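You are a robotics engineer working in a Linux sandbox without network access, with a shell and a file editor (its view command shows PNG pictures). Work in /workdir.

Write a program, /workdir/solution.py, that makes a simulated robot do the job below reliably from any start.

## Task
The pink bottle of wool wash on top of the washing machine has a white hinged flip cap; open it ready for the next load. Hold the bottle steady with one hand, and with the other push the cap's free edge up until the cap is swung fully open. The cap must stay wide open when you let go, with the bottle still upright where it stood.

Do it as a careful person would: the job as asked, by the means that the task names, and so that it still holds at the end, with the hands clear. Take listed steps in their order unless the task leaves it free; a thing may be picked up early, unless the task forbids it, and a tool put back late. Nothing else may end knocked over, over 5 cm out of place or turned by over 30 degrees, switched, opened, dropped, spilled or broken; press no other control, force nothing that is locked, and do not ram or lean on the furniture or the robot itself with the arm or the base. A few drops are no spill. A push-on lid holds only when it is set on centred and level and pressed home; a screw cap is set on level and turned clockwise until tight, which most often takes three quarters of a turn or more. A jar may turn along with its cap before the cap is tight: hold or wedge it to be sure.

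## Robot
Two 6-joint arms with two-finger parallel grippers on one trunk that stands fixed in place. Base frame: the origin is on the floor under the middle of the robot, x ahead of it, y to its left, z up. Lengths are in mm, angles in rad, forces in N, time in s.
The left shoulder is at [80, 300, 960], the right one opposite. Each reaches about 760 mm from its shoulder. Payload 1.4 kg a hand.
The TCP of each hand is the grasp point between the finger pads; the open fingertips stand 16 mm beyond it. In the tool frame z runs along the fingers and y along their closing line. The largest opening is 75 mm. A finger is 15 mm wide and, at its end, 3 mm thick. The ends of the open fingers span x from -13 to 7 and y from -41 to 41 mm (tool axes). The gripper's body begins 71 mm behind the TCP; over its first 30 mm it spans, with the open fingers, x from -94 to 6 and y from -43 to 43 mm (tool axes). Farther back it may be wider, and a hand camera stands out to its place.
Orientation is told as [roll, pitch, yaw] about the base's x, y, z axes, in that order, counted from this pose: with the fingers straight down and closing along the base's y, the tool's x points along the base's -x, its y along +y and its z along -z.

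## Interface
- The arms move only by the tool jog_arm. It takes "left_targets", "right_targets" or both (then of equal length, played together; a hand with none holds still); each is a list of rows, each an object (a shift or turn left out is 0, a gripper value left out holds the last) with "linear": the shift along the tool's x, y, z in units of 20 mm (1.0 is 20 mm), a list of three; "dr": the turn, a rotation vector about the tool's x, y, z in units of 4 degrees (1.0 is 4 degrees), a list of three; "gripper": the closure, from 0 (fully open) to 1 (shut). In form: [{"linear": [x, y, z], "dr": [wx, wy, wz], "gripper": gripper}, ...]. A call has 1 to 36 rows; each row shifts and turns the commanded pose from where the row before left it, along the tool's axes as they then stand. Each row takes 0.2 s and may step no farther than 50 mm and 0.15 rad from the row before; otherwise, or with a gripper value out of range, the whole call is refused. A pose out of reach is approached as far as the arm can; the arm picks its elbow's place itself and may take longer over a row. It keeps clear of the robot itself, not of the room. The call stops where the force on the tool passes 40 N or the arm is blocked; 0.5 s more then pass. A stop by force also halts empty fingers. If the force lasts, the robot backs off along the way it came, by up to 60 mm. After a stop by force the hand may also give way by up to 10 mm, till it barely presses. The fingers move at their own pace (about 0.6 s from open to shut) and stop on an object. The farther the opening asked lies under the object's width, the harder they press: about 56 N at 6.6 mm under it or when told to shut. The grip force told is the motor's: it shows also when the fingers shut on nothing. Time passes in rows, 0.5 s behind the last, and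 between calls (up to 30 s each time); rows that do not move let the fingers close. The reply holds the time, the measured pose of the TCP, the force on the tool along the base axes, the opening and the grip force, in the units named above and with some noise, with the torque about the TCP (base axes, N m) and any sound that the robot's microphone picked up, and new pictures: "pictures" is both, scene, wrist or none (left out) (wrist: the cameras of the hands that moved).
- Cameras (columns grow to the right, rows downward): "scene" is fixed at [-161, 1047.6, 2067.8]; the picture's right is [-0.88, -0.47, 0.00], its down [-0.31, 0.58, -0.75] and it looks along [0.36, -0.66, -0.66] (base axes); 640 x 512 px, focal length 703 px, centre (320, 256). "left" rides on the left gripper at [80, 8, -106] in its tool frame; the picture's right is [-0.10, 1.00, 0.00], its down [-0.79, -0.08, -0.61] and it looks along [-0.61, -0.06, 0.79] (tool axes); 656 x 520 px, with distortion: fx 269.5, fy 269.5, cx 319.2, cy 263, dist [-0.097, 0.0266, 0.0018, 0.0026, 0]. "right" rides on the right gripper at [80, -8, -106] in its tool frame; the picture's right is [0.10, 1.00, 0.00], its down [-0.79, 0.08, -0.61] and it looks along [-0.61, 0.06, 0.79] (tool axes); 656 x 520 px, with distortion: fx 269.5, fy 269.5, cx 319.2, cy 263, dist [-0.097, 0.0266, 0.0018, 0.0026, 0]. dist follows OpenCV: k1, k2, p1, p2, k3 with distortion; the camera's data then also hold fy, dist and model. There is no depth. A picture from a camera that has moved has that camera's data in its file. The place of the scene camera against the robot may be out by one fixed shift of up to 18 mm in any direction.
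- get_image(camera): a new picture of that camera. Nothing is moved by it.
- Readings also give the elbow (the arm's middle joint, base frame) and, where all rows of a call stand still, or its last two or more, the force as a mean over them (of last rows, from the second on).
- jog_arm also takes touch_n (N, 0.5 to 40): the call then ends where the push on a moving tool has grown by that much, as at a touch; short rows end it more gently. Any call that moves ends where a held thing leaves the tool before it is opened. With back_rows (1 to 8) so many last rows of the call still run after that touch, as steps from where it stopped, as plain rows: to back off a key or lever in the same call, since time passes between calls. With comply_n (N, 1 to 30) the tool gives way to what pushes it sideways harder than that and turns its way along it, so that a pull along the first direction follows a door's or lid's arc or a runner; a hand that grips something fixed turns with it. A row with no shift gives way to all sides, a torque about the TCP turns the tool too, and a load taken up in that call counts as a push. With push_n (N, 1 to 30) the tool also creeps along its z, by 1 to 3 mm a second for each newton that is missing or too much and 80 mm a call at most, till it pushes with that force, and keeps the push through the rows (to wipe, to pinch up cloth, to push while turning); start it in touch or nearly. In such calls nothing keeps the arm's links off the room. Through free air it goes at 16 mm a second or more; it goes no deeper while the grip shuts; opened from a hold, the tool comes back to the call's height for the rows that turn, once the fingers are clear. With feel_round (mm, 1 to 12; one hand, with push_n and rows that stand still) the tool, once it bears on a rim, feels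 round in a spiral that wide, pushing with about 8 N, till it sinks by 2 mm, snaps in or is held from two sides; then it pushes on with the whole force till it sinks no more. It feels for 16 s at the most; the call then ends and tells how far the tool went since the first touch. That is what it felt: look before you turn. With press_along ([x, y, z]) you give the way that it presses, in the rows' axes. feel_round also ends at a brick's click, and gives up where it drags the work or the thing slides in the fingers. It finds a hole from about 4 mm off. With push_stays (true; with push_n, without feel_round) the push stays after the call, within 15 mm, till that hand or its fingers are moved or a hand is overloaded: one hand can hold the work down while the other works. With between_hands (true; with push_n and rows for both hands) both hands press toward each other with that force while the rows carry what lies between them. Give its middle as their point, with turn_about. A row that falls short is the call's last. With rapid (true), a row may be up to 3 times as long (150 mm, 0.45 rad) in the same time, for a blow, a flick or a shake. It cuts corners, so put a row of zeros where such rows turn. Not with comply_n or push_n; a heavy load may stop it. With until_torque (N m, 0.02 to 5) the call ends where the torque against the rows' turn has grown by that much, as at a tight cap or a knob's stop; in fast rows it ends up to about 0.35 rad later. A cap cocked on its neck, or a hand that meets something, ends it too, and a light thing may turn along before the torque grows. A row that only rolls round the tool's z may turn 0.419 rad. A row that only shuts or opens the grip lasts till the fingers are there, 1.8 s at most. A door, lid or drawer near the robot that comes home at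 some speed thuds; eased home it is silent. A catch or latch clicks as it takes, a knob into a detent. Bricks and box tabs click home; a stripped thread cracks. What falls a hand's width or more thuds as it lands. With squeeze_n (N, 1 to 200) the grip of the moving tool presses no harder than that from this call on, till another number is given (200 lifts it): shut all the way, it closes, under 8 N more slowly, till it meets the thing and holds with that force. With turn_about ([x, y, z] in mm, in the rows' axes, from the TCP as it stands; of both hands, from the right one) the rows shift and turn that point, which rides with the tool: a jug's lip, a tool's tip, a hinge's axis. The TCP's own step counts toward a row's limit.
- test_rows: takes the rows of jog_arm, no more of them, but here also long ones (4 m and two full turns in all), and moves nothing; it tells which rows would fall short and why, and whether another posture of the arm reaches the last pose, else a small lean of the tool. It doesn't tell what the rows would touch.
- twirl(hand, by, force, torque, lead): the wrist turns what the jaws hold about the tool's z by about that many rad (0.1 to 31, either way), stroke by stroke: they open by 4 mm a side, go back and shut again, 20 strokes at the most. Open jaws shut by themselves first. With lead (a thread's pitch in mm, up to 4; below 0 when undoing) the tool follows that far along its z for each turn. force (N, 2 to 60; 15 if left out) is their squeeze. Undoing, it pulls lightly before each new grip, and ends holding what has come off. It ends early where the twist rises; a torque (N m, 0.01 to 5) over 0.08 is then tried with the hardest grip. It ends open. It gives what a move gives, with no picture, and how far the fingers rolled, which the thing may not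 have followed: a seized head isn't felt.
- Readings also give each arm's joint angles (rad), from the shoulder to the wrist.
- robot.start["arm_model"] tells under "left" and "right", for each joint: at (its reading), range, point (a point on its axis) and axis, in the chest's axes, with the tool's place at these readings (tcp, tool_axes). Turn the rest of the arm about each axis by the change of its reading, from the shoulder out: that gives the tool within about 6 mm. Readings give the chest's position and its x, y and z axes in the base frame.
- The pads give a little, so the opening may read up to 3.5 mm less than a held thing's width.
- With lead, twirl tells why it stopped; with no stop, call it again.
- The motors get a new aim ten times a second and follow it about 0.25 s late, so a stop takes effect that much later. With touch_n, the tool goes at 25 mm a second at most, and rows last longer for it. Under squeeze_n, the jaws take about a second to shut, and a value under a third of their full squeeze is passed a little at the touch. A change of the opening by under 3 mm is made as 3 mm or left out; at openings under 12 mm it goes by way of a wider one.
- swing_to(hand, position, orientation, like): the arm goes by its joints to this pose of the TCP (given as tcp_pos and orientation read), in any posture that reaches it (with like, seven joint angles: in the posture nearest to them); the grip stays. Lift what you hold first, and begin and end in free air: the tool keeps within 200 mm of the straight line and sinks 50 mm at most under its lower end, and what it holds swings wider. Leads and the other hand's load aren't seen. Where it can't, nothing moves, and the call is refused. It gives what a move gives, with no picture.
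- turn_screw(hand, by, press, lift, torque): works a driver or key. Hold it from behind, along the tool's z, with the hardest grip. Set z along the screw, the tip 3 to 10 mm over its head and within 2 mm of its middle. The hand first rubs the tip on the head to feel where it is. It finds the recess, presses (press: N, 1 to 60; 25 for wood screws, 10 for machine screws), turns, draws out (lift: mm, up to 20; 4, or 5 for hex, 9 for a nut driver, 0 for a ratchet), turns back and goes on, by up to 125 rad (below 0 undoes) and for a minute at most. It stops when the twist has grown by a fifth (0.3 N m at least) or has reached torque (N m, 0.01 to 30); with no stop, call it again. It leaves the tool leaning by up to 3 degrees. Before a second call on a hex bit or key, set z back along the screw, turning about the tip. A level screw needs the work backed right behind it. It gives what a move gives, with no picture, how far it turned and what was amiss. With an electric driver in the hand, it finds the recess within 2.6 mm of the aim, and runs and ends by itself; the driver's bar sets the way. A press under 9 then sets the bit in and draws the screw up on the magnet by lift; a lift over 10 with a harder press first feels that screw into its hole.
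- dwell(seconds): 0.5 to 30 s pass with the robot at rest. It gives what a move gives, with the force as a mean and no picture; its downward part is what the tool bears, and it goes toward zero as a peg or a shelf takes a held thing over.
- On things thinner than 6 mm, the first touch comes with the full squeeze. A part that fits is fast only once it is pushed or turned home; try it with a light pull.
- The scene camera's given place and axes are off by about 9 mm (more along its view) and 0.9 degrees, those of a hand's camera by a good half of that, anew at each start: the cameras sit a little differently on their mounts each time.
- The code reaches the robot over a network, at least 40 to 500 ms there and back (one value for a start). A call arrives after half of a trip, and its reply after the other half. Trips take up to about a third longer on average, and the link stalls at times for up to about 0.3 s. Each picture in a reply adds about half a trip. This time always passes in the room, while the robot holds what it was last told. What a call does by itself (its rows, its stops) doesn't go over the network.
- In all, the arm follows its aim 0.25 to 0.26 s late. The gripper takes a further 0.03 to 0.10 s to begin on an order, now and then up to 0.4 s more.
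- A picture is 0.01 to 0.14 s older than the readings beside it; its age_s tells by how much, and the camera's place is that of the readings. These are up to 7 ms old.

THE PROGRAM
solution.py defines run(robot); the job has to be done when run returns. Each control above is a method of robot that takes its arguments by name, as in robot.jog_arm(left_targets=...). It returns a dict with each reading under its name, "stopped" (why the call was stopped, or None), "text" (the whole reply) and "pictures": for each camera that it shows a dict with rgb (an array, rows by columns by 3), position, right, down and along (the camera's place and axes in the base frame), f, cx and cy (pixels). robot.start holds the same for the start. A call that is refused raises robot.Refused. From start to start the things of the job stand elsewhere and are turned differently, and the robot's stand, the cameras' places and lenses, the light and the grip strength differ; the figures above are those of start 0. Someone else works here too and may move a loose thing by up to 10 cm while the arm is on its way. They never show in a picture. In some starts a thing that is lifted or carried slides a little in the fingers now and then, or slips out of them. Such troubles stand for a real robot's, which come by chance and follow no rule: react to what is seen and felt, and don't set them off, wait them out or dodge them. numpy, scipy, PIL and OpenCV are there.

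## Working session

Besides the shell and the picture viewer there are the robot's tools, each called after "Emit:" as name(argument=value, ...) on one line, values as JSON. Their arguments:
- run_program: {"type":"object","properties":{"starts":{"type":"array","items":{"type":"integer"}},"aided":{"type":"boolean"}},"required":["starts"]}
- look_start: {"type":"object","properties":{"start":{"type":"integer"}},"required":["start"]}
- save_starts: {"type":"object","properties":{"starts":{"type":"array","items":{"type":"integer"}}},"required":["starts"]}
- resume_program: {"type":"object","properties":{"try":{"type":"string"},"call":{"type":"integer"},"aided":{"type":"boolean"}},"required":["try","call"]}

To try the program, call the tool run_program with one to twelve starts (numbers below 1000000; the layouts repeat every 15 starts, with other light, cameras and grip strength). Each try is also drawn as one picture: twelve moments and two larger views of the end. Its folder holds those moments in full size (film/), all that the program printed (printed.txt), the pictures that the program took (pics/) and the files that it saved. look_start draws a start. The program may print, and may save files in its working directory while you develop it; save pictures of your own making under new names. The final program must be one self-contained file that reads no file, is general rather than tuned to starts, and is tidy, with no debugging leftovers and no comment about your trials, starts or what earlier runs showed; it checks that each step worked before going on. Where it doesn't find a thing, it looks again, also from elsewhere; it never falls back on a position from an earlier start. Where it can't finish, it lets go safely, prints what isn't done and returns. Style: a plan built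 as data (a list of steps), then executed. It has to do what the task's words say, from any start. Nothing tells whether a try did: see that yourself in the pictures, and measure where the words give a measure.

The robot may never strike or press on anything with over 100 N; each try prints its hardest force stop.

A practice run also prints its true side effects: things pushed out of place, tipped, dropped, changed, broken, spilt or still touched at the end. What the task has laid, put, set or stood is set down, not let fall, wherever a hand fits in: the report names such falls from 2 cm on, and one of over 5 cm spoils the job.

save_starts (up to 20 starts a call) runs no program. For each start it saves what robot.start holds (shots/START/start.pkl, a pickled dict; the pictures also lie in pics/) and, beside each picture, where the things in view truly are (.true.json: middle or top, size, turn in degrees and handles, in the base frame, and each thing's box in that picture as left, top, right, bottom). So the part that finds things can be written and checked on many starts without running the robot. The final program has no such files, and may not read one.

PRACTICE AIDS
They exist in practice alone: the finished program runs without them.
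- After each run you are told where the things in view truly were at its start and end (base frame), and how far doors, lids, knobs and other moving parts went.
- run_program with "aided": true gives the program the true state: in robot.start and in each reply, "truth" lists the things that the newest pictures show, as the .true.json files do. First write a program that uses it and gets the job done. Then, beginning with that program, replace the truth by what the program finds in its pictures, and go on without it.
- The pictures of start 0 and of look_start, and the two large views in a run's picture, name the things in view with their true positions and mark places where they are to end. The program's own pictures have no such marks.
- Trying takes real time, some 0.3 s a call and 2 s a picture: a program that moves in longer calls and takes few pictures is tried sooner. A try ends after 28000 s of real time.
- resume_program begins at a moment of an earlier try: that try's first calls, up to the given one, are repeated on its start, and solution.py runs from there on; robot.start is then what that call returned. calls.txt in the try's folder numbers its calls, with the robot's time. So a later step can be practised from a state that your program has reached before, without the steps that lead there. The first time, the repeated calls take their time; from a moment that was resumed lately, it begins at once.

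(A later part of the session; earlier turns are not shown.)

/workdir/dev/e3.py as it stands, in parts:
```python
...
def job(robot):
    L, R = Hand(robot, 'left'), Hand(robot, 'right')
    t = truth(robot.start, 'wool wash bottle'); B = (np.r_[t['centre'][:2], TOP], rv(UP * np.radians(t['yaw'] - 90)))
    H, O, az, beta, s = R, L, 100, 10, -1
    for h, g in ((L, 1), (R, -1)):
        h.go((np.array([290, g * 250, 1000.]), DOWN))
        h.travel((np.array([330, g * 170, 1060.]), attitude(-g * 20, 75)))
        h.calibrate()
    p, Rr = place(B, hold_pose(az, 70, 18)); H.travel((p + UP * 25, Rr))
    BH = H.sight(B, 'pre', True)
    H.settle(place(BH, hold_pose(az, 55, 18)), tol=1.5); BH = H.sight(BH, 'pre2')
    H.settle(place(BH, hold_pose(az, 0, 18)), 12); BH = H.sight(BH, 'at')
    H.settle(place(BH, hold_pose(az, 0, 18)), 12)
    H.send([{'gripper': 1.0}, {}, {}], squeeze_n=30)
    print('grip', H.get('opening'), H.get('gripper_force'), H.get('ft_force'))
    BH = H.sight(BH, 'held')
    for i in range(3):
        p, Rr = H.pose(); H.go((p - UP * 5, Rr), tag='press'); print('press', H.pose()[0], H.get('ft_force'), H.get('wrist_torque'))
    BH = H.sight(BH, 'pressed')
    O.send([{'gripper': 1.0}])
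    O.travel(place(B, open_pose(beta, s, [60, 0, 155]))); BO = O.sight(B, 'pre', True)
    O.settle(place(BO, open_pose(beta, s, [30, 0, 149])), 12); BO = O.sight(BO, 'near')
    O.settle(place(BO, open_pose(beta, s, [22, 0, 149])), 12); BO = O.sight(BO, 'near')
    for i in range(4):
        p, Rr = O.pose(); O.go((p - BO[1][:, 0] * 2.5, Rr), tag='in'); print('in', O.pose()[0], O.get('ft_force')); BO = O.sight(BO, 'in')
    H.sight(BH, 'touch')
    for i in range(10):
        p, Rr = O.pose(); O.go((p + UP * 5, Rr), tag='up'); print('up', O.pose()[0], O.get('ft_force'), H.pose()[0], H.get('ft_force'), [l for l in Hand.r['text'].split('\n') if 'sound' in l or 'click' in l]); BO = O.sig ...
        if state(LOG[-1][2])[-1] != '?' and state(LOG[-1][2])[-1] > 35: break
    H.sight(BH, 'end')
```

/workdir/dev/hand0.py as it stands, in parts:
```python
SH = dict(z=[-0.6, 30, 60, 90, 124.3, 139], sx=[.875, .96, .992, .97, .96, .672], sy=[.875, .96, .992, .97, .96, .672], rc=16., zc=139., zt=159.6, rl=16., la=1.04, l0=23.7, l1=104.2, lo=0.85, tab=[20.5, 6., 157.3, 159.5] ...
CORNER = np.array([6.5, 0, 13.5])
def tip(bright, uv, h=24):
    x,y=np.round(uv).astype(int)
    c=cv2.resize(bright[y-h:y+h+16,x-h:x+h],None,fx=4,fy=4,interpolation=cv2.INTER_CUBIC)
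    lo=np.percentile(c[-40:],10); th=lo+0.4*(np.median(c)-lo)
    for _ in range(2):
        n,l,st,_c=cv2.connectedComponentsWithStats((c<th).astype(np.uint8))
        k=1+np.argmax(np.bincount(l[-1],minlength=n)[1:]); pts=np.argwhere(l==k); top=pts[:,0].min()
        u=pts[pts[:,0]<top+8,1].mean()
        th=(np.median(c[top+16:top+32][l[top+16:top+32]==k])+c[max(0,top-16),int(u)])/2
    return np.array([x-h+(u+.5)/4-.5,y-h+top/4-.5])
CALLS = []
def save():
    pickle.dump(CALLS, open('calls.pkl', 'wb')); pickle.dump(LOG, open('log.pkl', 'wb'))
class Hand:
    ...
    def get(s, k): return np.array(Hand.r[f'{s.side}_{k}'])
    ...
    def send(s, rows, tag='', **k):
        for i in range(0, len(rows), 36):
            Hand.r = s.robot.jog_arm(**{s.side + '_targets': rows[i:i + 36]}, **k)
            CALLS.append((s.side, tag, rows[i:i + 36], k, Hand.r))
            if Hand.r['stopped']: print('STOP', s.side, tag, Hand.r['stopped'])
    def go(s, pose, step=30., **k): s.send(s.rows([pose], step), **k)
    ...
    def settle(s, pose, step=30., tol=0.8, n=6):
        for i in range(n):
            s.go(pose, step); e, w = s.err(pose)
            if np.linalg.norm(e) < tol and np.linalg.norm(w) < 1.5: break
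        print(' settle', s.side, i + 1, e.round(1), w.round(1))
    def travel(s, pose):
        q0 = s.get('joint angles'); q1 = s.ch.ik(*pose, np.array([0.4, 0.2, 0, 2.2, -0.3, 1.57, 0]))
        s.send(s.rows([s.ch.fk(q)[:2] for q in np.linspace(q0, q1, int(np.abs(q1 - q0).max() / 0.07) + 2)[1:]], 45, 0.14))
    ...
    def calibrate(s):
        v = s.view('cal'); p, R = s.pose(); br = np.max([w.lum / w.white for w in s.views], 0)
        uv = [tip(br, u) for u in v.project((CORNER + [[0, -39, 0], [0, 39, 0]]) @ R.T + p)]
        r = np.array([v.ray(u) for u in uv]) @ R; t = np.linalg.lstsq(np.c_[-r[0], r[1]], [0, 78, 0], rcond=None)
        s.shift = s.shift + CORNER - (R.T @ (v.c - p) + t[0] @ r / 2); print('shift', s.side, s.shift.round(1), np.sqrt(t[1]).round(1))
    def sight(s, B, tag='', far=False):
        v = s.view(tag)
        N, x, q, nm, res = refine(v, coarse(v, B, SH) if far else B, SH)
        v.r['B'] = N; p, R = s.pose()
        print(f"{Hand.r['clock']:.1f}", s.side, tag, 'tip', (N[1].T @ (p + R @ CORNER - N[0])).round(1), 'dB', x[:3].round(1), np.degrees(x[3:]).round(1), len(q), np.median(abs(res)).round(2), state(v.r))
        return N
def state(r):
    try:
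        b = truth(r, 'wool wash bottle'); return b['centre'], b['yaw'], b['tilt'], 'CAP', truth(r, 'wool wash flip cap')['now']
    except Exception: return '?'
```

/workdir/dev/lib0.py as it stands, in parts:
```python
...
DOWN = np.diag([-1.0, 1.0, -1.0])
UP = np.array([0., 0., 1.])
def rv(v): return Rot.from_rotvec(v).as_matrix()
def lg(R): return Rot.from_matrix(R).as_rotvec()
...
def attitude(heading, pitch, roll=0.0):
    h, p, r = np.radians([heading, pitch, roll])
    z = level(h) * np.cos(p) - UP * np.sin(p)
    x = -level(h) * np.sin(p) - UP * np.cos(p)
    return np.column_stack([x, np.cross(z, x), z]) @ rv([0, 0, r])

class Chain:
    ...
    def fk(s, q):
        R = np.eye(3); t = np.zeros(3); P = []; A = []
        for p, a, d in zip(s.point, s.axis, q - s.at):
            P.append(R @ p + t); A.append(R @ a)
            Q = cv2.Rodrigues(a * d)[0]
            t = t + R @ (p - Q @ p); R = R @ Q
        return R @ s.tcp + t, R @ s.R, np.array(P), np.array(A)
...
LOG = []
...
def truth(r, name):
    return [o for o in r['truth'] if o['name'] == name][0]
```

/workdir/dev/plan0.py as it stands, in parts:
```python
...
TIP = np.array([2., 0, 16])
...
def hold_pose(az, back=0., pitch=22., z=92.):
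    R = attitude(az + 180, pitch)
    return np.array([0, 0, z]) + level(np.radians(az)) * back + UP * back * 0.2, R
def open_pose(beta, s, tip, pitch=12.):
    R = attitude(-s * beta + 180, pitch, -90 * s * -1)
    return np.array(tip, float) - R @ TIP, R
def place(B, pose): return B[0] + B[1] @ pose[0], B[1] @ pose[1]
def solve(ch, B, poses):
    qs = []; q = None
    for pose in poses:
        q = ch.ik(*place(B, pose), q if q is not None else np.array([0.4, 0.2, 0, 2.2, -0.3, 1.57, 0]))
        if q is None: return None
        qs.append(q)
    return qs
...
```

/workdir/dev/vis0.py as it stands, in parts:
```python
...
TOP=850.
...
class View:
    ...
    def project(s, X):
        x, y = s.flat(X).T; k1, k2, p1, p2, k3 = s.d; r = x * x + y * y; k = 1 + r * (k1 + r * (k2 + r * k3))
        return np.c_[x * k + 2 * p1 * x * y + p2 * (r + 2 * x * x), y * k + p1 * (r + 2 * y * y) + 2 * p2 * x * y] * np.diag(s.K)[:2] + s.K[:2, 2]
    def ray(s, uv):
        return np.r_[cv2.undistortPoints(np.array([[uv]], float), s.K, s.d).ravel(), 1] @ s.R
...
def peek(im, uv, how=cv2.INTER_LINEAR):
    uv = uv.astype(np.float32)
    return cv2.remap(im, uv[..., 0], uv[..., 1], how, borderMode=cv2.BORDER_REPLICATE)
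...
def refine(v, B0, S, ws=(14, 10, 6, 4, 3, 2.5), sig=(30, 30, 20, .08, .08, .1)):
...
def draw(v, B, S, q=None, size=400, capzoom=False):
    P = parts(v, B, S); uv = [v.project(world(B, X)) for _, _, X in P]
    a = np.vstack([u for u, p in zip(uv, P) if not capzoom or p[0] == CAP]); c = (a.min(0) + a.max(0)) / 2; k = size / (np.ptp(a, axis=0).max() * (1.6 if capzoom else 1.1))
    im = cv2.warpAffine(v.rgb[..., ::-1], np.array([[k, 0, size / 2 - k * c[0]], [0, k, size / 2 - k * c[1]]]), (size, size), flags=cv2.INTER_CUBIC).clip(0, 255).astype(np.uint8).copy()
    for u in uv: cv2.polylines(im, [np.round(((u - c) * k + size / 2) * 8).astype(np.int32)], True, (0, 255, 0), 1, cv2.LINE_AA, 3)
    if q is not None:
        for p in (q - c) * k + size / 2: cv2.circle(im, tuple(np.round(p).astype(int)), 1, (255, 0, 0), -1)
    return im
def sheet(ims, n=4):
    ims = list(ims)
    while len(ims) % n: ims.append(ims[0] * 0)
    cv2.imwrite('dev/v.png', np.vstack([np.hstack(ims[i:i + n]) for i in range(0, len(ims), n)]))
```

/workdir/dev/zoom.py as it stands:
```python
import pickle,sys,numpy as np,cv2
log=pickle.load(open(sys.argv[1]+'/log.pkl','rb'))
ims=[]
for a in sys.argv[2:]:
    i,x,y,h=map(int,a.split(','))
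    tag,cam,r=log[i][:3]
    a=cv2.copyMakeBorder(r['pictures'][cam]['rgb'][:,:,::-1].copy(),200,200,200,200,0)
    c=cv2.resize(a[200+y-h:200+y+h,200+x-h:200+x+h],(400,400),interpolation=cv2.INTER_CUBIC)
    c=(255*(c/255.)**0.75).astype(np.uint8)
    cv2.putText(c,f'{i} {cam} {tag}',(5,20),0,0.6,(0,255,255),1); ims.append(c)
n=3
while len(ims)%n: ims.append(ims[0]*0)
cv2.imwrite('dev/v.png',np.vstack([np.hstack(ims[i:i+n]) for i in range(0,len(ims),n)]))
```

View /workdir/dev/v.png

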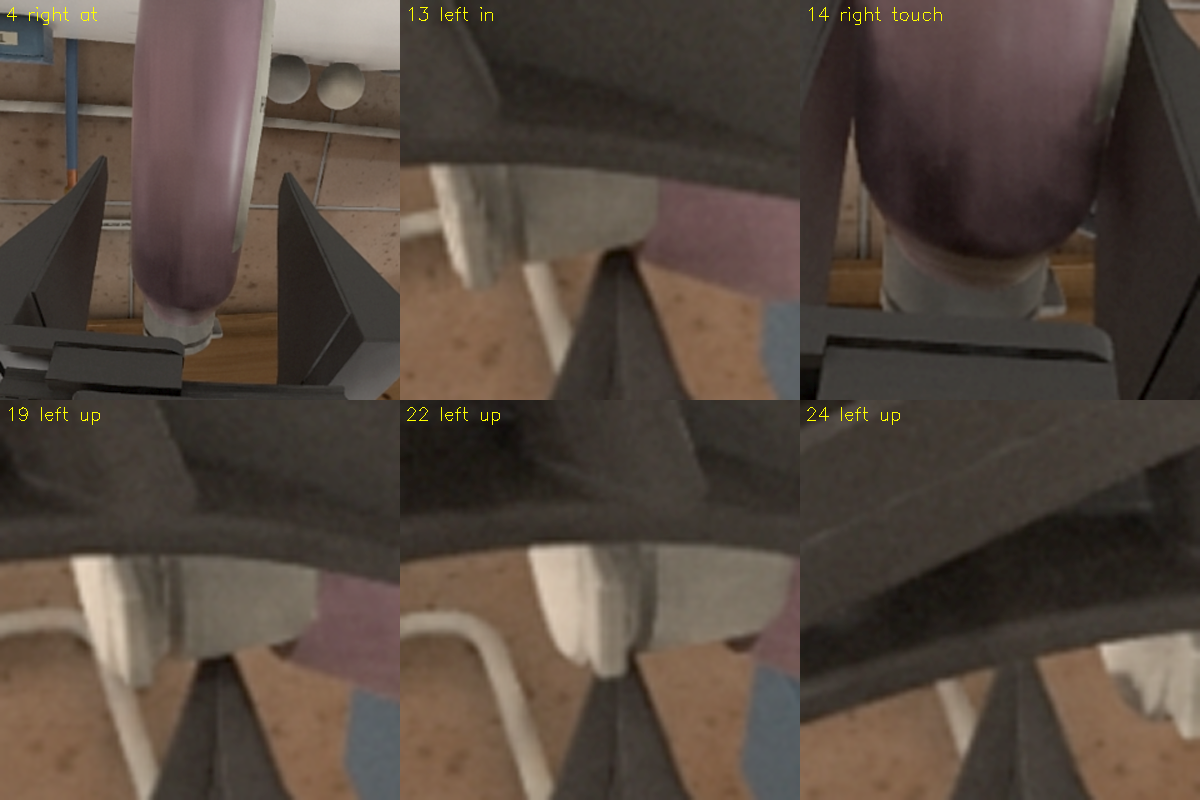

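```bash
cd /workdir; python3 dev/zoom.py runs/005_start7 0,320,260,260 0,325,230,110 1,320,260,260; cat > dev/t_stiff.py <<'E'
exec(open('dev/lib0.py').read())
import sys
np.set_printoptions(suppress=True,linewidth=200)
s=pickle.load(open('shots/7/start.pkl','rb')); C=pickle.load(open('runs/005_start7/calls.pkl','rb'))
for side in ('left','right'):
    ch=Chain(s['arm_model'][side],np.array(s['chest position']))
    pose=lambda r:(np.array(r[side+'_tcp_pos']),Rot.from_euler('xyz',r[side+'_orientation']).as_matrix()@DOWN)
    p,R=pose(s); DQ=[];T=[]
    for sd,tag,rows,k,r in C:
        if sd!=side: continue
        for w in rows:
            p=p+R@np.array(w.get('linear',[0,0,0]))*20; R=R@rv(np.radians(np.array(w.get('dr',[0,0,0]))*4.))
        q=np.array(r[side+'_joint angles']); p0,R0,P,A=ch.fk(q); pm,Rm=pose(r)
        J=np.delete(np.vstack([np.cross(A,p0-P).T/1000,A.T]),2,1)
        dq=np.linalg.solve(J,np.r_[(pm-p)/1000,lg(Rm@R.T)]); tau=J.T@np.r_[r[side+'_ft_force'],r[side+'_wrist_torque']]
        DQ.append(dq);T.append(tau)
        if tag or len(DQ)%4==0: print(side[0],tag,(p0-pm).round(1),(pm-p).round(1),(dq*1000).round(0),tau.round(2))
    DQ=np.array(DQ);T=np.array(T)
    print([np.r_[np.polyfit(DQ[:,j],T[:,j],1),np.corrcoef(DQ[:,j],T[:,j])[0,1]].round(2) for j in range(6)])
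E
python3 dev/t_stiff.py
```

```text
l  [-0.1 -0.4 -0.3] [ 0.4 -1.5  5.7] [  3. -10.  -7.   8.   8.  -2.] [-0.13 -1.11 -0.83 -0.21 -0.    0.17]
l  [-0.5 -0.4 -0.7] [-0.3  4.6  2.9] [ -8. -16.  20. -10.  -3.   4.] [ 0.8  -0.16  1.3   0.52 -1.14 -0.12]
l  [-0.3 -0.6  0. ] [5.1 7.1 3.9] [-17.  -3.   0. -13. -10.   4.] [-0.39 -0.41  0.25  0.11 -0.45 -0.02]
l in [-0.4 -0.4  0.2] [6.8 8.8 4.3] [-20.  -4.   0. -14.  -9.   3.] [-2.02 -0.52 -0.27 -0.06  0.03  0.02]
l in [ 0.3  0.4 -0.1] [7.2 9.9 4.1] [-22.  -6.   3. -10.  -6.   2.] [ 0.38 -0.54  1.27  0.5  -1.34 -0.17]
l in [ 0.2 -0.1 -0.1] [9.9 8.3 5.7] [-18. -11.   2. -12.  19.   0.] [-2.1   0.08 -0.49 -0.24  0.56 -0.03]
l in [ 0.1  0.3 -0.3] [10.9  9.4  5.2] [-20. -12.   4. -13.  22.  -2.] [-0.31 -0.5   0.61  0.27 -0.7  -0.05]
l up [ 0.5  0.1 -0.5] [10.8  9.4  1.7] [-20.  -7.   8. -19.  22.  -1.] [-2.19 -0.11 -0.7  -0.31  0.67 -0.  ]
l up [-0.1 -0.  -0.5] [11.2  8.5 -1.5] [-19.   1.   4. -14.  23.  -1.] [-2.2   0.57 -0.36 -0.19  0.78 -0.  ]
l up [-0.4 -0.1 -0.7] [11.3  8.1 -6. ] [-18.   8.   6. -15.  26.  -2.] [-0.36  0.58  0.91  0.33 -0.22 -0.15]
l up [ 0.2 -0.  -0. ] [11.2  7.9 -9.2] [-17.  12.   7. -15.  26.  -1.] [-0.55  1.27  1.17  0.4  -0.06 -0.21]
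l up [0.3 0.1 0.4] [ 11.1   7.7 -13.8] [-17.  19.  10. -16.  27.  -1.] [-1.43  1.33  0.94  0.31  0.29 -0.14]
l up [0.  0.2 0.4] [ 11.4   7.7 -17.8] [-17.  25.  10. -11.  30.  -2.] [-0.55  1.47  1.15  0.36  0.08 -0.21]
l up [0.4 0.  0.3] [ 11.2   7.6 -21. ] [-16.  29.   8.  -3.  30.  -3.] [-0.51  1.98  1.34  0.39  0.29 -0.25]
l up [-0.1 -0.3 -0.5] [ 11.1   6.9 -21.7] [-15.  32.   5.   1.  30.  -5.] [-1.02  2.01  1.25  0.38  0.52 -0.2 ]
l up [-0.2 -0.  -0.6] [ 11.2   6.6 -20.1] [-15.  29.   8.  -7.  30.  -4.] [-1.56  1.93  0.96  0.24  0.75 -0.18]
l up [-0.4 -0.5 -0.4] [  3.7   2.2 -14.5] [ -5.  17.  15. -11.  13.  -5.] [ 0.73  0.93  1.64  0.64 -0.59 -0.3 ]
[array([75.41,  0.41,  0.59]), array([55.02,  0.24,  0.92]), array([33.27,  0.42,  0.32]), array([20.73,  0.43,  0.4 ]), array([21.19, -0.35,  0.54]), array([16.08, -0.1 ,  0.5 ])]
r  [-0.2 -0.4 -0.2] [-0.7  0.7  3.1] [ 1. -9.  1.  1. -5. -6.] [-0.13 -0.48  0.58  0.24  0.21 -0.1 ]
r  [-0.2  0.  -0.3] [-4.2 -0.6 -1.5] [  6. -10.  14.   2.   6.   1.] [-0.08  0.03  1.55  0.68  0.27 -0.07]
r  [ 0.  -0.1  0.3] [-1.6 -1.1 -1.4] [ -1.  -3.  14. -14.  -4.  -3.] [-0.18  0.32  0.35  0.17  0.07  0.01]
r  [ 0.4 -0.7  0.3] [ 0.   1.6 -1.9] [ 2.  6. -4.  3. -3.  2.] [-0.16  0.3   0.04  0.05 -0.02 -0.04]
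r press [-0.2 -0.5  0. ] [0.2 1.1 2.8] [  1.  -6. -12.  23.  -3.   2.] [ 0.33 -0.82 -1.   -0.43 -0.18 -0.02]
r press [ 0.1 -0.5 -0.4] [1.4 1.4 7.3] [  1. -11. -12.  12.   0.  -3.] [ 0.01 -1.51 -1.08 -0.46  0.09 -0.01]
r press [-0.  -0.2 -0.6] [ 3.3  1.9 12.5] [  0. -15. -15.   4.  -1.  -8.] [ 0.25 -1.94 -1.23 -0.62  0.04 -0.05]
[array([13.13, -0.06,  0.22]), array([47.14,  0.02,  0.47]), array([71.9 ,  0.01,  0.76]), array([-21.46,   0.15,  -0.43]), array([5.61, 0.1 , 0.18]), array([-1.92, -0.05, -0.15])]
```

View /workdir/dev/v.png

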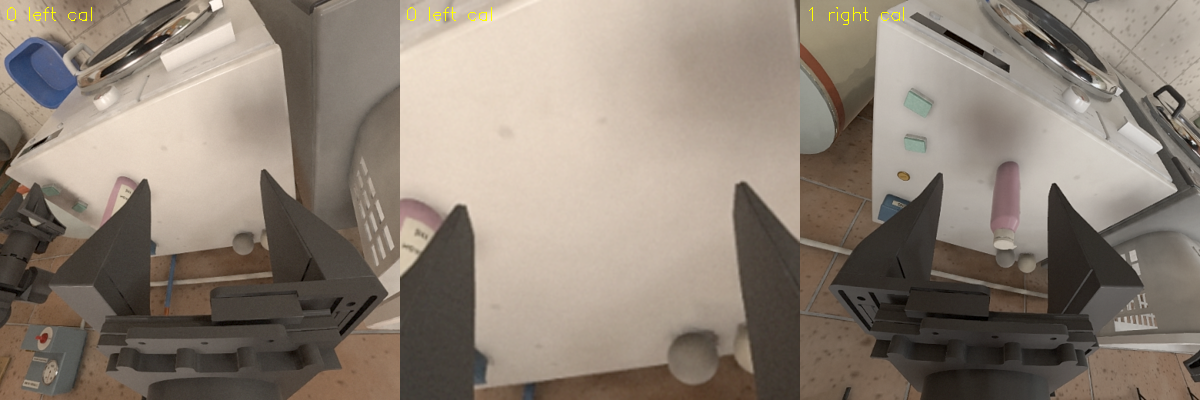

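```bash
cd /workdir; cat > dev/t_tip2.py <<'E'
exec(open('dev/lib0.py').read()); exec(open('dev/vis0.py').read()); exec(open('dev/hand0.py').read())
np.set_printoptions(suppress=True,linewidth=200)
from scipy.ndimage import map_coordinates as mc
for run,i,which in (('004_start12',0,(0,1)),('004_start11',0,(0,)),('005_start7',1,(0,1)),('005_start7',0,(1,)),('003_start7',0,(1,))):
    tag,cam,r=pickle.load(open(f'runs/{run}/log.pkl','rb'))[i]; v=View(r['pictures'][cam])
    for w in which:
        u=tip(v.lum/v.white,[(247,225),(395,230)][w]); L=[];R=[]
        for dy in (2,4,8,12,16,22,28):
            xs=np.arange(-30,30,.1); p=mc(v.lum,[xs*0+u[1]+dy,xs+u[0]],order=3); g=np.gradient(p)
            L.append(xs[g.argmin()]); R.append(xs[g.argmax()])
        print(cam,w,u.round(1),np.round(L,1),np.round(R,1))
E
python3 dev/t_tip2.py
```

```text
right 0 [250.1 222. ] [ -3.2  -4.8  -8.  -11.4 -14.5 -19.4 -24.3] [3.5 3.9 4.1 4.1 4.3 3.9 3.2]
right 1 [398.2 235.5] [-3.5 -4.  -5.5 -6.7 -7.8 -8.  -8.2] [ 3.3  4.9  8.  10.8 13.9 18.2 22.5]
right 0 [249.4 226.8] [ -3.   -4.5  -7.7 -10.7 -13.8 -18.4 -23.1] [3.2 3.7 3.9 4.1 4.3 3.8 3.3]
right 0 [241.2 224. ] [ -3.6  -5.   -8.6 -11.9 -15.3 -20.5 -25.5] [3.9 4.1 4.1 4.4 4.7 4.3 3.5]
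right 1 [390.  237.5] [-3.4 -4.1 -5.4 -6.5 -7.5 -7.9 -7.9] [ 3.5  4.8  7.7 10.5 13.2 17.3 21.5]
left 1 [402.9 219.2] [-4.  -4.2 -4.6 -4.8 -5.3 -5.1 -4.5] [ 3.2  5.2  8.6 12.1 15.6 20.7 26. ]
right 1 [390.  237.2] [ -3.4  -3.9  -5.3  -6.5 -21.6 -23.3  -8. ] [ 3.4  4.7  7.7 10.4 13.1 16.7 21.5]
```

```bash
cd /workdir; python3 - <<'E'
import re
s=open('dev/hand0.py').read()
a=s.index('def tip('); b=s.index('CALLS = []')
s=s[:a]+'''def tip(bright, uv, out):
    grid = np.stack(np.meshgrid(np.arange(-26, 27.), np.arange(-26, 27.)), -1).reshape(-1, 1, 2) + np.round(uv)
    dy = np.arange(4, 22, 2.)
    mean = lambda x, y: peek(bright, grid + np.c_[x * out, y]).mean(1)
    inside = np.maximum(mean(0.3 * dy - 1, dy), mean(np.zeros(2), np.array([3., 4])))
    sides = [mean(5.5 + 0.8 * dy, dy), mean(-6.5 - 0.25 * dy, dy), mean(np.array([-2., 0, 2]), np.full(3, -3.))]
    score = np.min(sides, 0) - inside
    p = grid[(score + 0.3 * (np.mean(sides, 0) - inside)).argmax(), 0]
    def edge(p, d, lo, hi):
        t = np.arange(lo, hi, 0.1); f = lambda t: ndimage.map_coordinates(bright, (p + t[:, None] * d).T[::-1], order=3)
        return t[(f(t + 0.7) - f(t - 0.7)).argmax()]
    for _ in range(2):
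        p = p - [0, edge(p, np.array([0, -1]), -3, 3)]
        p = p + [(edge(p + [0, 2.5], np.array([1, 0]), 0, 7) - edge(p + [0, 2.5], np.array([-1, 0]), 0, 7)) / 2, 0]
    return p, score.max()
from scipy import ndimage
'''+s[b:]
s=s.replace("uv = [tip(br, u) for u in v.project((CORNER + [[0, -39, 0], [0, 39, 0]]) @ R.T + p)]","uv = [tip(br, u, o)[0] for u, o in zip(v.project((CORNER + [[0, -39, 0], [0, 39, 0]]) @ R.T + p), (-1, 1))]")
open('dev/hand0.py','w').write(s)
s=open('dev/e3.py').read()
s=s.replace("R, L, 100, 10, -1","R, L, 110, 10, -1").replace("range(10)","range(12)").replace("for i in range(3):\n        p, Rr = H.pose()","for i in range(2):\n        p, Rr = H.pose()")
open('dev/e3.py','w').write(s)
E
cat > dev/t_tip.py <<'E'
exec(open('dev/lib0.py').read()); exec(open('dev/vis0.py').read()); exec(open('dev/hand0.py').read())
out=[]
def one(pic,s,k,name):
    v=View(pic); p=np.array(s[k+'_tcp_pos']); R=Rot.from_euler('xyz',s[k+'_orientation']).as_matrix()@DOWN
    z=[tip(v.lum/v.white,u,o) for u,o in zip(v.project((CORNER+[[0,-39,0],[0,39,0]])@R.T+p),(-1,1))]
    r=np.array([v.ray(u[0]) for u in z])@R; t=np.linalg.lstsq(np.c_[-r[0],r[1]],[0,78,0],rcond=None); T=R.T@(v.c-p)+t[0]@r/2
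    q=min(z[0][1],z[1][1])
    if q>0.1: print(name,T.round(1),np.sqrt(t[1]).round(1),round(float(q),2),end=' | '); out.append(T)
for i in range(15):
    s=pickle.load(open(f'shots/{i}/start.pkl','rb'))
    for k in ('left','right'): one(s['pictures'][k],s,k,f'{i}{k[0]}')
print('\n',np.mean(out,0),np.std(out,0))
for run in ('004_start11','004_start12','005_start7'):
    for tag,k,r in pickle.load(open(f'runs/{run}/log.pkl','rb')):
        if r['reading'][k+'_opening']>74: one(r['pictures'][k],r['reading'],k,k[0])
    print()
E
python3 dev/t_tip.py; cat dev/lib0.py dev/plan0.py dev/vis0.py dev/hand0.py dev/e3.py > solution.py
```

```text
0l [-3.2  3.3 20.4] [2.3] 0.18 | 1r [ 2.6  2.5 34.8] [16.3] 0.18 | 2r [ 5.8  1.8 21.5] [0.2] 0.44 | 3l [ 7.1  6.1 -3.5] [5.7] 0.14 | 3r [12.6 -0.4  9.9] [0.8] 0.4 | 4r [15.2 -5.9  5.9] [0.5] 0.18 | 5r [19.5  2.6  0.5] [2.2] 0.16 | 6r [ 7.1 -0.1 21.7] [16.] 0.12 | 8r [11.  -7.8 16.4] [0.1] 0.16 | 9r [ 0.5 -1.7  8.1] [1.] 0.36 | 10r [-0.9 -6.1 15.2] [0.1] 0.13 | 11r [ 3.3 -0.5 22.5] [0.9] 0.16 | 12r [ 9.3  1.8 16.3] [0.4] 0.2 | 13l [ 3.2  5.2 14.3] [2.4] 0.14 | 13r [ 8.5  2.9 14.3] [10.7] 0.13 | 14r [11.2  3.3  9.3] [0.] 0.13 | 
 [ 7.05845564  0.44002346 14.23616737] [5.88414732 3.91781661 9.01283018]
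r [ 3.4 -0.3 22. ] [0.9] 0.52 | r [ 3.3 -0.8 22.5] [0.8] 0.23 | r [ 4.9 -2.5 13.7] [6.9] 0.37 | r [ 3.3 -0.3 22.5] [0.8] 0.17 | r [ 3.3 -0.6 22.5] [0.8] 0.3 | r [ 3.3 -0.2 22.5] [0.9] 0.37 | r [ 3.9 -0.6 22.6] [1.6] 0.12 | r [ 3.4 -0.6 22.8] [0.7] 0.25 | 
r [ 9.4  1.5 15.6] [0.4] 0.73 | r [ 9.8  1.5 15.7] [0.4] 0.52 | r [19.9  5.   1.7] [3.3] 0.24 | r [ 9.4  1.6 16.3] [0.4] 0.11 | r [ 9.4  1.6 15. ] [0.1] 0.14 | r [10.7  1.  14.2] [1.2] 0.17 | r [ 9.4  1.7 15.9] [0.5] 0.14 | r [22.5 -7.  -5.5] [1.5] 0.12 | r [16.3  0.  12.5] [9.2] 0.25 | r [11.9  1.7 16.7] [6.1] 0.21 | 
l [13.   4.4 11.6] [0.3] 0.62 | r [ 8.7 -2.9 14.6] [0.5] 0.8 | r [ 9.5 -2.8 14. ] [0.5] 0.2 | r [ 8.2 -2.9 15.1] [0.6] 0.14 | r [ 8.3 -2.8 15. ] [0.6] 0.23 | 
```

Emit:
run_program(starts=[7], aided=true)

```text
start 7: the program ran to its end; ended at 64 s after 81 calls; force stops 0; side effects: wool wash is still touched; picture: runs/006_start7/film.png
truly, at the start (base frame, mm): wool wash bottle middle [491.0, -84.0, 927.0], turned -180.0 degrees; wool wash flip cap middle [491.0, -84.0, 1007.0], turned to -0.0 degrees (shut 0.0, open 130.0); detergent tablet middle [430.0, -270.0, 858.0], turned 80.0 degrees; detergent tablet middle [510.0, -260.0, 858.0], turned 105.0 degrees; tumble dryer start button middle [324.0, 345.0, 760.0], slid to -0.0 (shut 0.0, open 2.0); washing machine start button middle [344.0, -295.0, 760.0], slid to -0.0 (shut 0.0, open 2.0); washing machine power button middle [344.0, -190.0, 760.0], slid to -0.0 (shut 0.0, open 2.0); tumble dryer power button middle [324.0, 450.0, 760.0], slid to -0.0 (shut 0.0, open 2.0); washing machine soap drawer middle [427.0, 146.0, 770.0], slid to 0.0 (shut 0.0, open 200.0); laundry token middle [620.0, -270.0, 852.0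], turned 120.0 degrees; washing machine program dial middle [336.0, -35.0, 776.0], turned to 0.0 degrees (shut 0.0, open 315.0); tumble dryer program dial middle [316.0, 605.0, 776.0], turned to 0.0 degrees (shut 0.0, open 315.0); token tin lid middle [748.0, -250.0, 888.0], turned to -0.0 degrees (shut 0.0, open 100.0); token tin middle [750.0, -250.0, 867.0], turned -95.0 degrees; laundry basket middle [580.0, 600.0, 985.0], turned -90.0 degrees
truly, at the end (base frame, mm): wool wash bottle middle [493.0, -85.0, 927.0], turned -180.0 degrees; wool wash flip cap middle [493.0, -85.0, 1007.0], turned to -0.0 degrees (shut 0.0, open 130.0); detergent tablet middle [510.0, -260.0, 858.0], turned 105.0 degrees; detergent tablet middle [430.0, -270.0, 858.0], turned 80.0 degrees; laundry token middle [620.0, -270.0, 852.0], turned 120.0 degrees; washing machine power button middle [344.0, -190.0, 760.0], slid to -0.0 (shut 0.0, open 2.0); washing machine soap drawer middle [427.0, 146.0, 770.0], slid to 0.0 (shut 0.0, open 200.0); token tin lid middle [748.0, -250.0, 888.0], turned to -0.0 degrees (shut 0.0, open 100.0); token tin middle [750.0, -250.0, 867.0], turned -95.0 degrees; washing machine start button middle [344.0, -295.0, 760.0], slid to -0.0 (shut 0.0, open 2.0); wool dryer ball middle [820.0, 95.0, 882.0], turned 90.0 degrees; washer water valve middle [863.0, -200.0, 1122.0], turned to 90.0 degrees (shut 0.0, open 90.0); wool dryer ball middle [820.0, 180.0, 882.0], turned 90.0 degrees
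truly, parts that move: wool wash flip cap turns from 0 (shut) to 130 (open) degrees: -0 at the start, -0 to -0 on the way, -0 at the end; tumble dryer start button slides from 0 (shut) to 2 (open) mm: -0 at the start, -0 to -0 on the way, -0 at the end; washing machine start button slides from 0 (shut) to 2 (open) mm: -0 at the start, -0 to -0 on the way, -0 at the end; washing machine power button slides from 0 (shut) to 2 (open) mm: -0 at the start, -0 to -0 on the way, -0 at the end; tumble dryer power button slides from 0 (shut) to 2 (open) mm: -0 at the start, -0 to -0 on the way, -0 at the end; washing machine soap drawer slides from 0 (shut) to 200 (open) mm: 0 at the start, 0 to 0 on the way, 0 at the end; washing machine program dial turns from 0 (shut) to 315 (open) degrees: 0 at the start, 0 to 0 on the way, 0 at the end; tumble dryer program dial turns from 0 (shut) to 315 (open) degrees: 0 at the start, 0 to 0 on the way, 0 at the end
5 ([493.0, -85.0, 927.0], -180.0, 0, 'CAP', 0.0)
up [ 497.6  -62.8 1013.3] [-2.4  1.8 -1.2] [494.6 -84.2 947.7] [-0.5 -0.7  3. ] []
53.8 left up tip [ 16.7   3.6 161. ] dB [-0.1 -0.   0.1] [-0. -0.  0.] 231 0.23 ([493.0, -85.0, 927.0], -180.0, 0, 'CAP', -0.0)
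up [ 498.8  -63.2 1016.9] [ 2.8 -1.  -2.1] [494.6 -84.2 947.7] [-0.5 -0.2  1.9] []
54.8 left up tip [ 16.    2.5 164.3] dB [0.2 0.4 0.3] [ 0.1 -0.   0.1] 233 0.24 ([493.0, -85.0, 927.0], -180.0, 0, 'CAP', -0.0)
up [ 498.4  -63.1 1017.3] [-5.5  2.3 -2.4] [494.6 -84.2 947.7] [0.3 0.1 2.7] []
55.8 left up tip [ 16.5   3.2 164.4] dB [ 0.2 -0.3  0.3] [0.1 0.1 0. ] 235 0.29 ([493.0, -85.0, 927.0], -180.0, 0, 'CAP', -0.0)
up [ 498.2  -62.9 1021.7] [-0.2  0.1 -2.7] [494.6 -84.2 947.7] [0.9 0.5 2.5] []
56.8 left up tip [ 16.7   3.2 169.2] dB [-0.   0.1 -0.4] [-0.  -0.1  0. ] 234 0.21 ([493.0, -85.0, 927.0], -180.0, 0, 'CAP', -0.0)
up [ 498.2  -63.1 1027.5] [ 0.6  0.1 -2.4] [494.6 -84.2 947.7] [ 0.2 -0.1  3.4] []
57.8 left up tip [ 16.4   3.3 175.4] dB [ 0.2  0.3 -0.4] [0.1 0.1 0.1] 242 0.25 ([493.0, -85.0, 927.0], -180.0, 0, 'CAP', -0.0)
up [ 498.3  -62.8 1032.5] [-0.2  0.6 -3.2] [494.6 -84.2 947.7] [-0.1 -0.7  3. ] []
58.8 left up tip [ 16.4   3.  180.2] dB [0.  0.4 0.2] [-0.1 -0.1 -0. ] 245 0.28 ([493.0, -85.0, 927.0], -180.0, 0, 'CAP', -0.0)
up [ 498.3  -62.8 1037.8] [-0.5  0.4 -2.3] [494.6 -84.2 947.7] [-0.7  0.   2.7] []
59.8 left up tip [ 16.7   3.2 185.7] dB [ 0.3 -0.2 -0.3] [0.  0.1 0. ] 248 0.33 ([493.0, -85.0, 927.0], -180.0, 0, 'CAP', -0.0)
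up [ 498.4  -62.9 1042.8] [-3.2  1.6 -3.7] [494.6 -84.2 947.7] [-0.7 -0.9  3.4] []
60.8 left up tip [ 16.3   3.6 190.2] dB [0.6 0.5 0.5] [0.1 0.  0. ] 253 0.31 ([493.0, -85.0, 927.0], -180.0, 0, 'CAP', -0.0)
up [ 498.6  -63.5 1048.1] [ 0.4  0.7 -2.5] [494.6 -84.2 947.7] [-1.1 -0.2  3.7] []
61.8 left up tip [ 16.3   3.5 196.2] dB [-0.2 -0.2 -0.7] [ 0.1  0.2 -0.1] 244 0.32 ([493.0, -85.0, 927.0], -180.0, 0, 'CAP', -0.0)
up [ 498.8  -63.  1053.8] [ 1.  -0.5 -2.4] [494.6 -84.2 947.7] [ 0.3 -0.8  3.3] []
62.9 left up tip [ 16.    3.2 202. ] dB [0.3 0.7 0. ] [-0.1 -0.2  0.1] 232 0.31 ([493.0, -85.0, 927.0], -180.0, 0, 'CAP', -0.0)
up [ 498.5  -63.2 1058.3] [-5.3  2.6 -2.7] [494.6 -84.2 947.7] [-0.1 -0.7  3.3] []
64.0 left up tip [ 16.7   3.5 206.4] dB [ 0.1 -0.5  0. ] [0.2 0.  0.1] 222 0.28 ([493.0, -85.0, 927.0], -180.0, 0, 'CAP', -0.0)
64.0 right end tip [  3.7 -11.7  83.3] dB [ 0.3 -0.5  0. ] [-0.2  0.2  0. ] 236 0.28 ([493.0, -85.0, 927.0], -180.0, 0, 'CAP', -0.0)
```

```bash
cd /workdir; grep -v -e "^in" -e "^up" -e "^press" runs/006_start7/printed.txt | sed -n '9,24p' | cut -c1-95; python3 dev/zoom.py runs/006_start7 9,325,215,45 13,325,215,45 15,325,215,45 16,325,215,45 17,325,215,45 19,325,215,45
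```

```text
grip 45.2 26.6 [0.7 0.2 0.4]
31.0 right held tip [  4.  -11.4  83.4] dB [-0.4  0.1  0.4] [ 0.5 -0.   0.6] 229 0.25 ([491.0, 
32.7 right pressed tip [  3.6 -11.8  83.5] dB [ 1.2  0.1 -0.5] [ 0.1 -0.1 -0.1] 247 0.29 ([493.
39.7 left pre tip [ 66.5  13.9 161.8] dB [  3.6 -12.5   0.5] [ 1.2 -1.2 -0.1] 209 0.23 ([493.0,
 settle left 6 [-1.1 -0.2  1.9] [-0.1  0.  -0.1]
45.1 left near tip [ 32.8   2.4 145.2] dB [-1.4 -1.   2.3] [ 0.  -0.1 -0.2] 248 0.29 ([493.0, -
 settle left 3 [ 0.  -0.7 -0.3] [0.2 0.  0. ]
47.6 left near tip [ 26.2   3.4 149.6] dB [-1.6 -2.   0.1] [-0.1  0.1 -0. ] 241 0.29 ([493.0, -
48.6 left in tip [ 23.7   5.3 150.2] dB [ 0.3  0.3 -0. ] [0.1 0.  0. ] 233 0.28 ([493.0, -84.0,
49.5 left in tip [ 21.    5.6 151.4] dB [-0.1 -0.1  0. ] [-0.1 -0.1 -0.1] 229 0.29 ([493.0, -84
50.6 left in tip [ 18.    5.2 154.9] dB [0.3 0.1 0.1] [ 0.   0.2 -0. ] 232 0.28 ([493.0, -84.0,
51.6 left in tip [ 17.2   4.9 156.2] dB [-0.3 -0.2 -0.1] [-0.  -0.  -0.2] 218 0.27 ([493.0, -85
51.6 right touch tip [  3.7 -11.7  83.5] dB [ 0.1 -0.3 -0.2] [-0.1 -0.1 -0.1] 232 0.26 ([493.0,
52.8 left up tip [ 16.8   4.1 159.6] dB [ 0.2 -0.4  0.2] [ 0.  -0.1 -0.1] 230 0.25 ([493.0, -85
53.8 left up tip [ 16.7   3.6 161. ] dB [-0.1 -0.   0.1] [-0. -0.  0.] 231 0.23 ([493.0, -85.0,
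54.8 left up tip [ 16.    2.5 164.3] dB [0.2 0.4 0.3] [ 0.1 -0.   0.1] 233 0.24 ([493.0, -85.0,
```

View /workdir/dev/v.png

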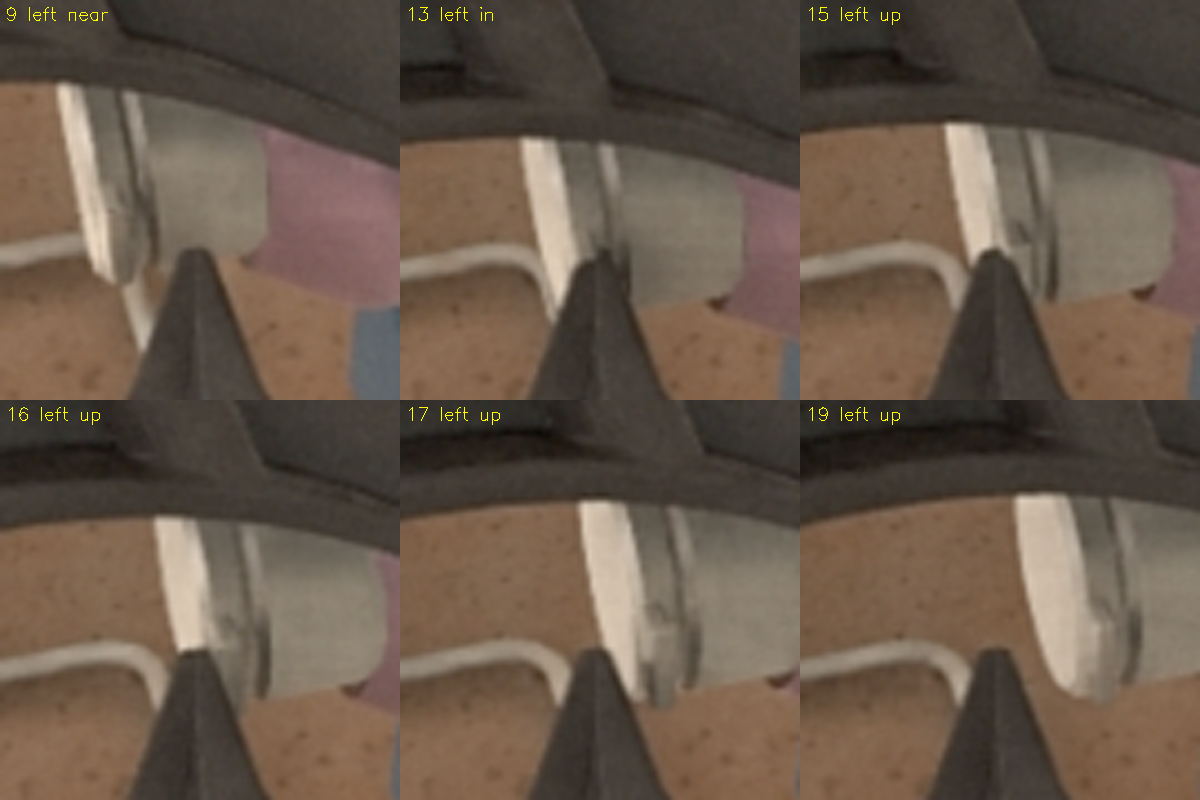

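```bash
cd /workdir; cat > dev/t_tip2.py <<'E'
exec(open('dev/lib0.py').read()); exec(open('dev/vis0.py').read()); exec(open('dev/hand0.py').read())
np.set_printoptions(suppress=True,linewidth=200)
from scipy.ndimage import map_coordinates as mc
for run,i in (('004_start12',1),('004_start11',1),('006_start7',22)):
    tag,cam,r=pickle.load(open(f'runs/{run}/log.pkl','rb'))[i]; v=View(r['pictures'][cam])
    u=tip(v.lum/v.white,np.array((323,228)),1)[0]; L=[];R=[]
    for dy in (2,4,8,12,16,22,28):
        xs=np.arange(-25,25,.1); p=mc(v.lum,[xs*0+u[1]+dy,xs+u[0]],order=3); g=np.gradient(p)
        L.append(xs[g.argmin()]); R.append(xs[g.argmax()])
    print(cam,u.round(1),np.round(L,1),np.round(R,1),r['reading'][cam+'_opening'])
LG=pickle.load(open('runs/006_start7/log.pkl','rb'))
ims=[]
for i in (9,13,14):
    tag,cam,r=LG[i]; v=View(r['pictures'][cam]); R=Rot.from_euler('xyz',r['reading'][cam+'_orientation']).as_matrix()@DOWN; v.c=v.c+R@r['shift']
    B,x,q,nm,res=refine(v,r['B'],SH)
    ims.append(draw(v,B,SH,q,capzoom=i!=9))
sheet(ims,3)
E
python3 dev/t_tip2.py
```

```text
right [325.4 228.5] [ -3.8  -4.5  -5.9  -7.2  -8.7 -10.6 -12.7] [ 3.7  4.6  6.   7.7  9.1 11.  16.8] 0.0
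right [321.1 227.1] [ 10.4 -11.7  -5.1  -6.3  -7.8 -11.2 -11.8] [16.2  1.5  3.2  4.7  6.3  8.1 10.3] 0.0
left [323.4 225.3] [ -4.   -4.4  -5.7  -7.2  -8.8 -10.8 -12.9] [ 3.9  4.8  6.2  8.   9.2 11.8 13.9] 0.0
```

View /workdir/dev/v.png

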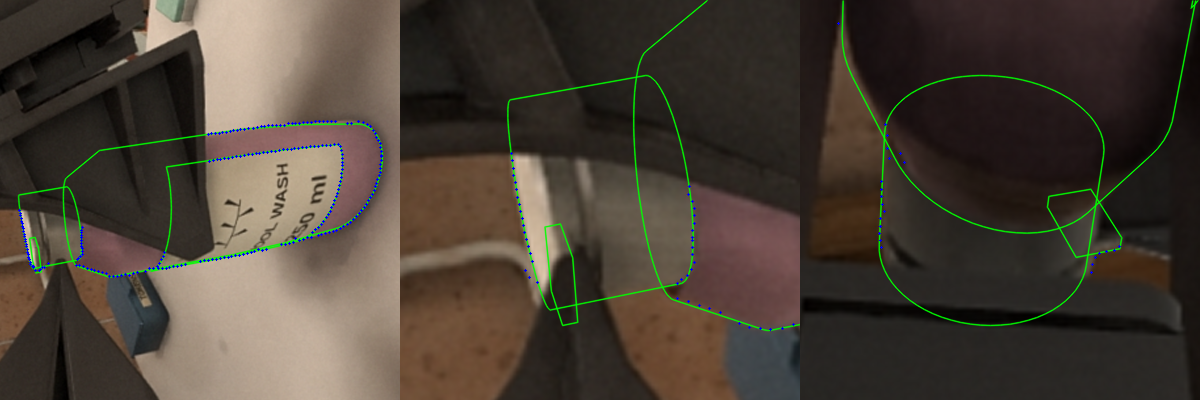

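```bash
cd /workdir; sed -i 's/pitch, -90 \* s \* -1)/pitch, -90 * s)/; s/^TIP = .*/TIP = np.array([3.5, 0, 15])/' dev/plan0.py; sed -i 's/\[0, 78, 0\]/[0, 76.4, 0]/' dev/hand0.py
cat > dev/e3.py <<'E'
KJ = np.array([80, 80, 1e9, 80, 20, 10, 10.])
def give(h, F, at):
    p0, R0, P, A = h.ch.fk(h.get('joint angles'))
    dq = (np.cross(A, at - P) / 1000) @ F / KJ
    p, R = h.pose()
    return p + dq @ np.cross(A, p0 - P), rv(dq @ A) @ R
def run(robot):
    try: job(robot)
    finally: save()
def job(robot):
    L, R = Hand(robot, 'left'), Hand(robot, 'right')
    t = truth(robot.start, 'wool wash bottle'); B = (np.r_[t['centre'][:2], TOP], rv(UP * np.radians(t['yaw'] - 90)))
    H, O, az, beta, s = R, L, 160, 30, -1
    hp = lambda back: hold_pose(az, back, 14, 106)
    for h, g in ((L, 1), (R, -1)):
        h.go((np.array([290, g * 250, 1000.]), DOWN))
        h.travel((np.array([330, g * 170, 1060.]), attitude(-g * 20, 75)))
        h.calibrate()
    p, Rr = place(B, hp(70)); H.travel((p + UP * 25, Rr))
    BH = H.sight(B, 'pre', True)
    H.settle(place(BH, hp(55)), tol=1.5); BH = H.sight(BH, 'pre2')
    H.settle(place(BH, hp(0)), 12); BH = H.sight(BH, 'at')
    H.settle(place(BH, hp(0)), 12)
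    H.send([{'gripper': 1.0}, {}, {}], squeeze_n=30)
    print('grip', H.get('opening'), H.get('gripper_force'), H.get('ft_force'))
    BH = H.sight(BH, 'held')
    for i in range(2):
        H.go(give(H, -UP * 3, BH[0]), tag='press'); print('press', H.pose()[0], H.get('ft_force'), H.get('wrist_torque'))
    BH = H.sight(BH, 'pressed')
    O.send([{'gripper': 1.0}])
    O.travel(place(B, open_pose(beta, s, [60, 0, 155]))); BO = O.sight(B, 'pre', True)
    O.settle(place(BO, open_pose(beta, s, [36, 0, 148])), 12); BO = O.sight(BO, 'near')
    for x in (32, 28, 25, 22): O.go(place(BO, open_pose(beta, s, [x, 0, 148])))
    BO = O.sight(BO, 'near')
    for x in (19, 17, 15, 13, 11, 10):
        O.go(place(BO, open_pose(beta, s, [x, 0, 148])), tag='in'); BO = O.sight(BO, 'in')
    H.sight(BH, 'touch')
    for i in range(10):
        p, Rr = O.pose(); O.send(O.rows([give(O, 1.3 * (UP - 0.3 * BO[1][:, 0]), p + Rr @ TIP)]) + [{}] * 3, tag='up'); print(O.get('mean force'), H.get('mean force'), [l for l in Hand.r['text'].split('\n') if 'sound' in l or 'click' in l]); BO = O.sight(BO, 'up')
        if state(LOG[-1][2])[-1] != '?' and state(LOG[-1][2])[-1] > 25: break
    H.sight(BH, 'end')
E
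cat dev/lib0.py dev/plan0.py dev/vis0.py dev/hand0.py dev/e3.py > solution.py
```

```text
(no output)
```

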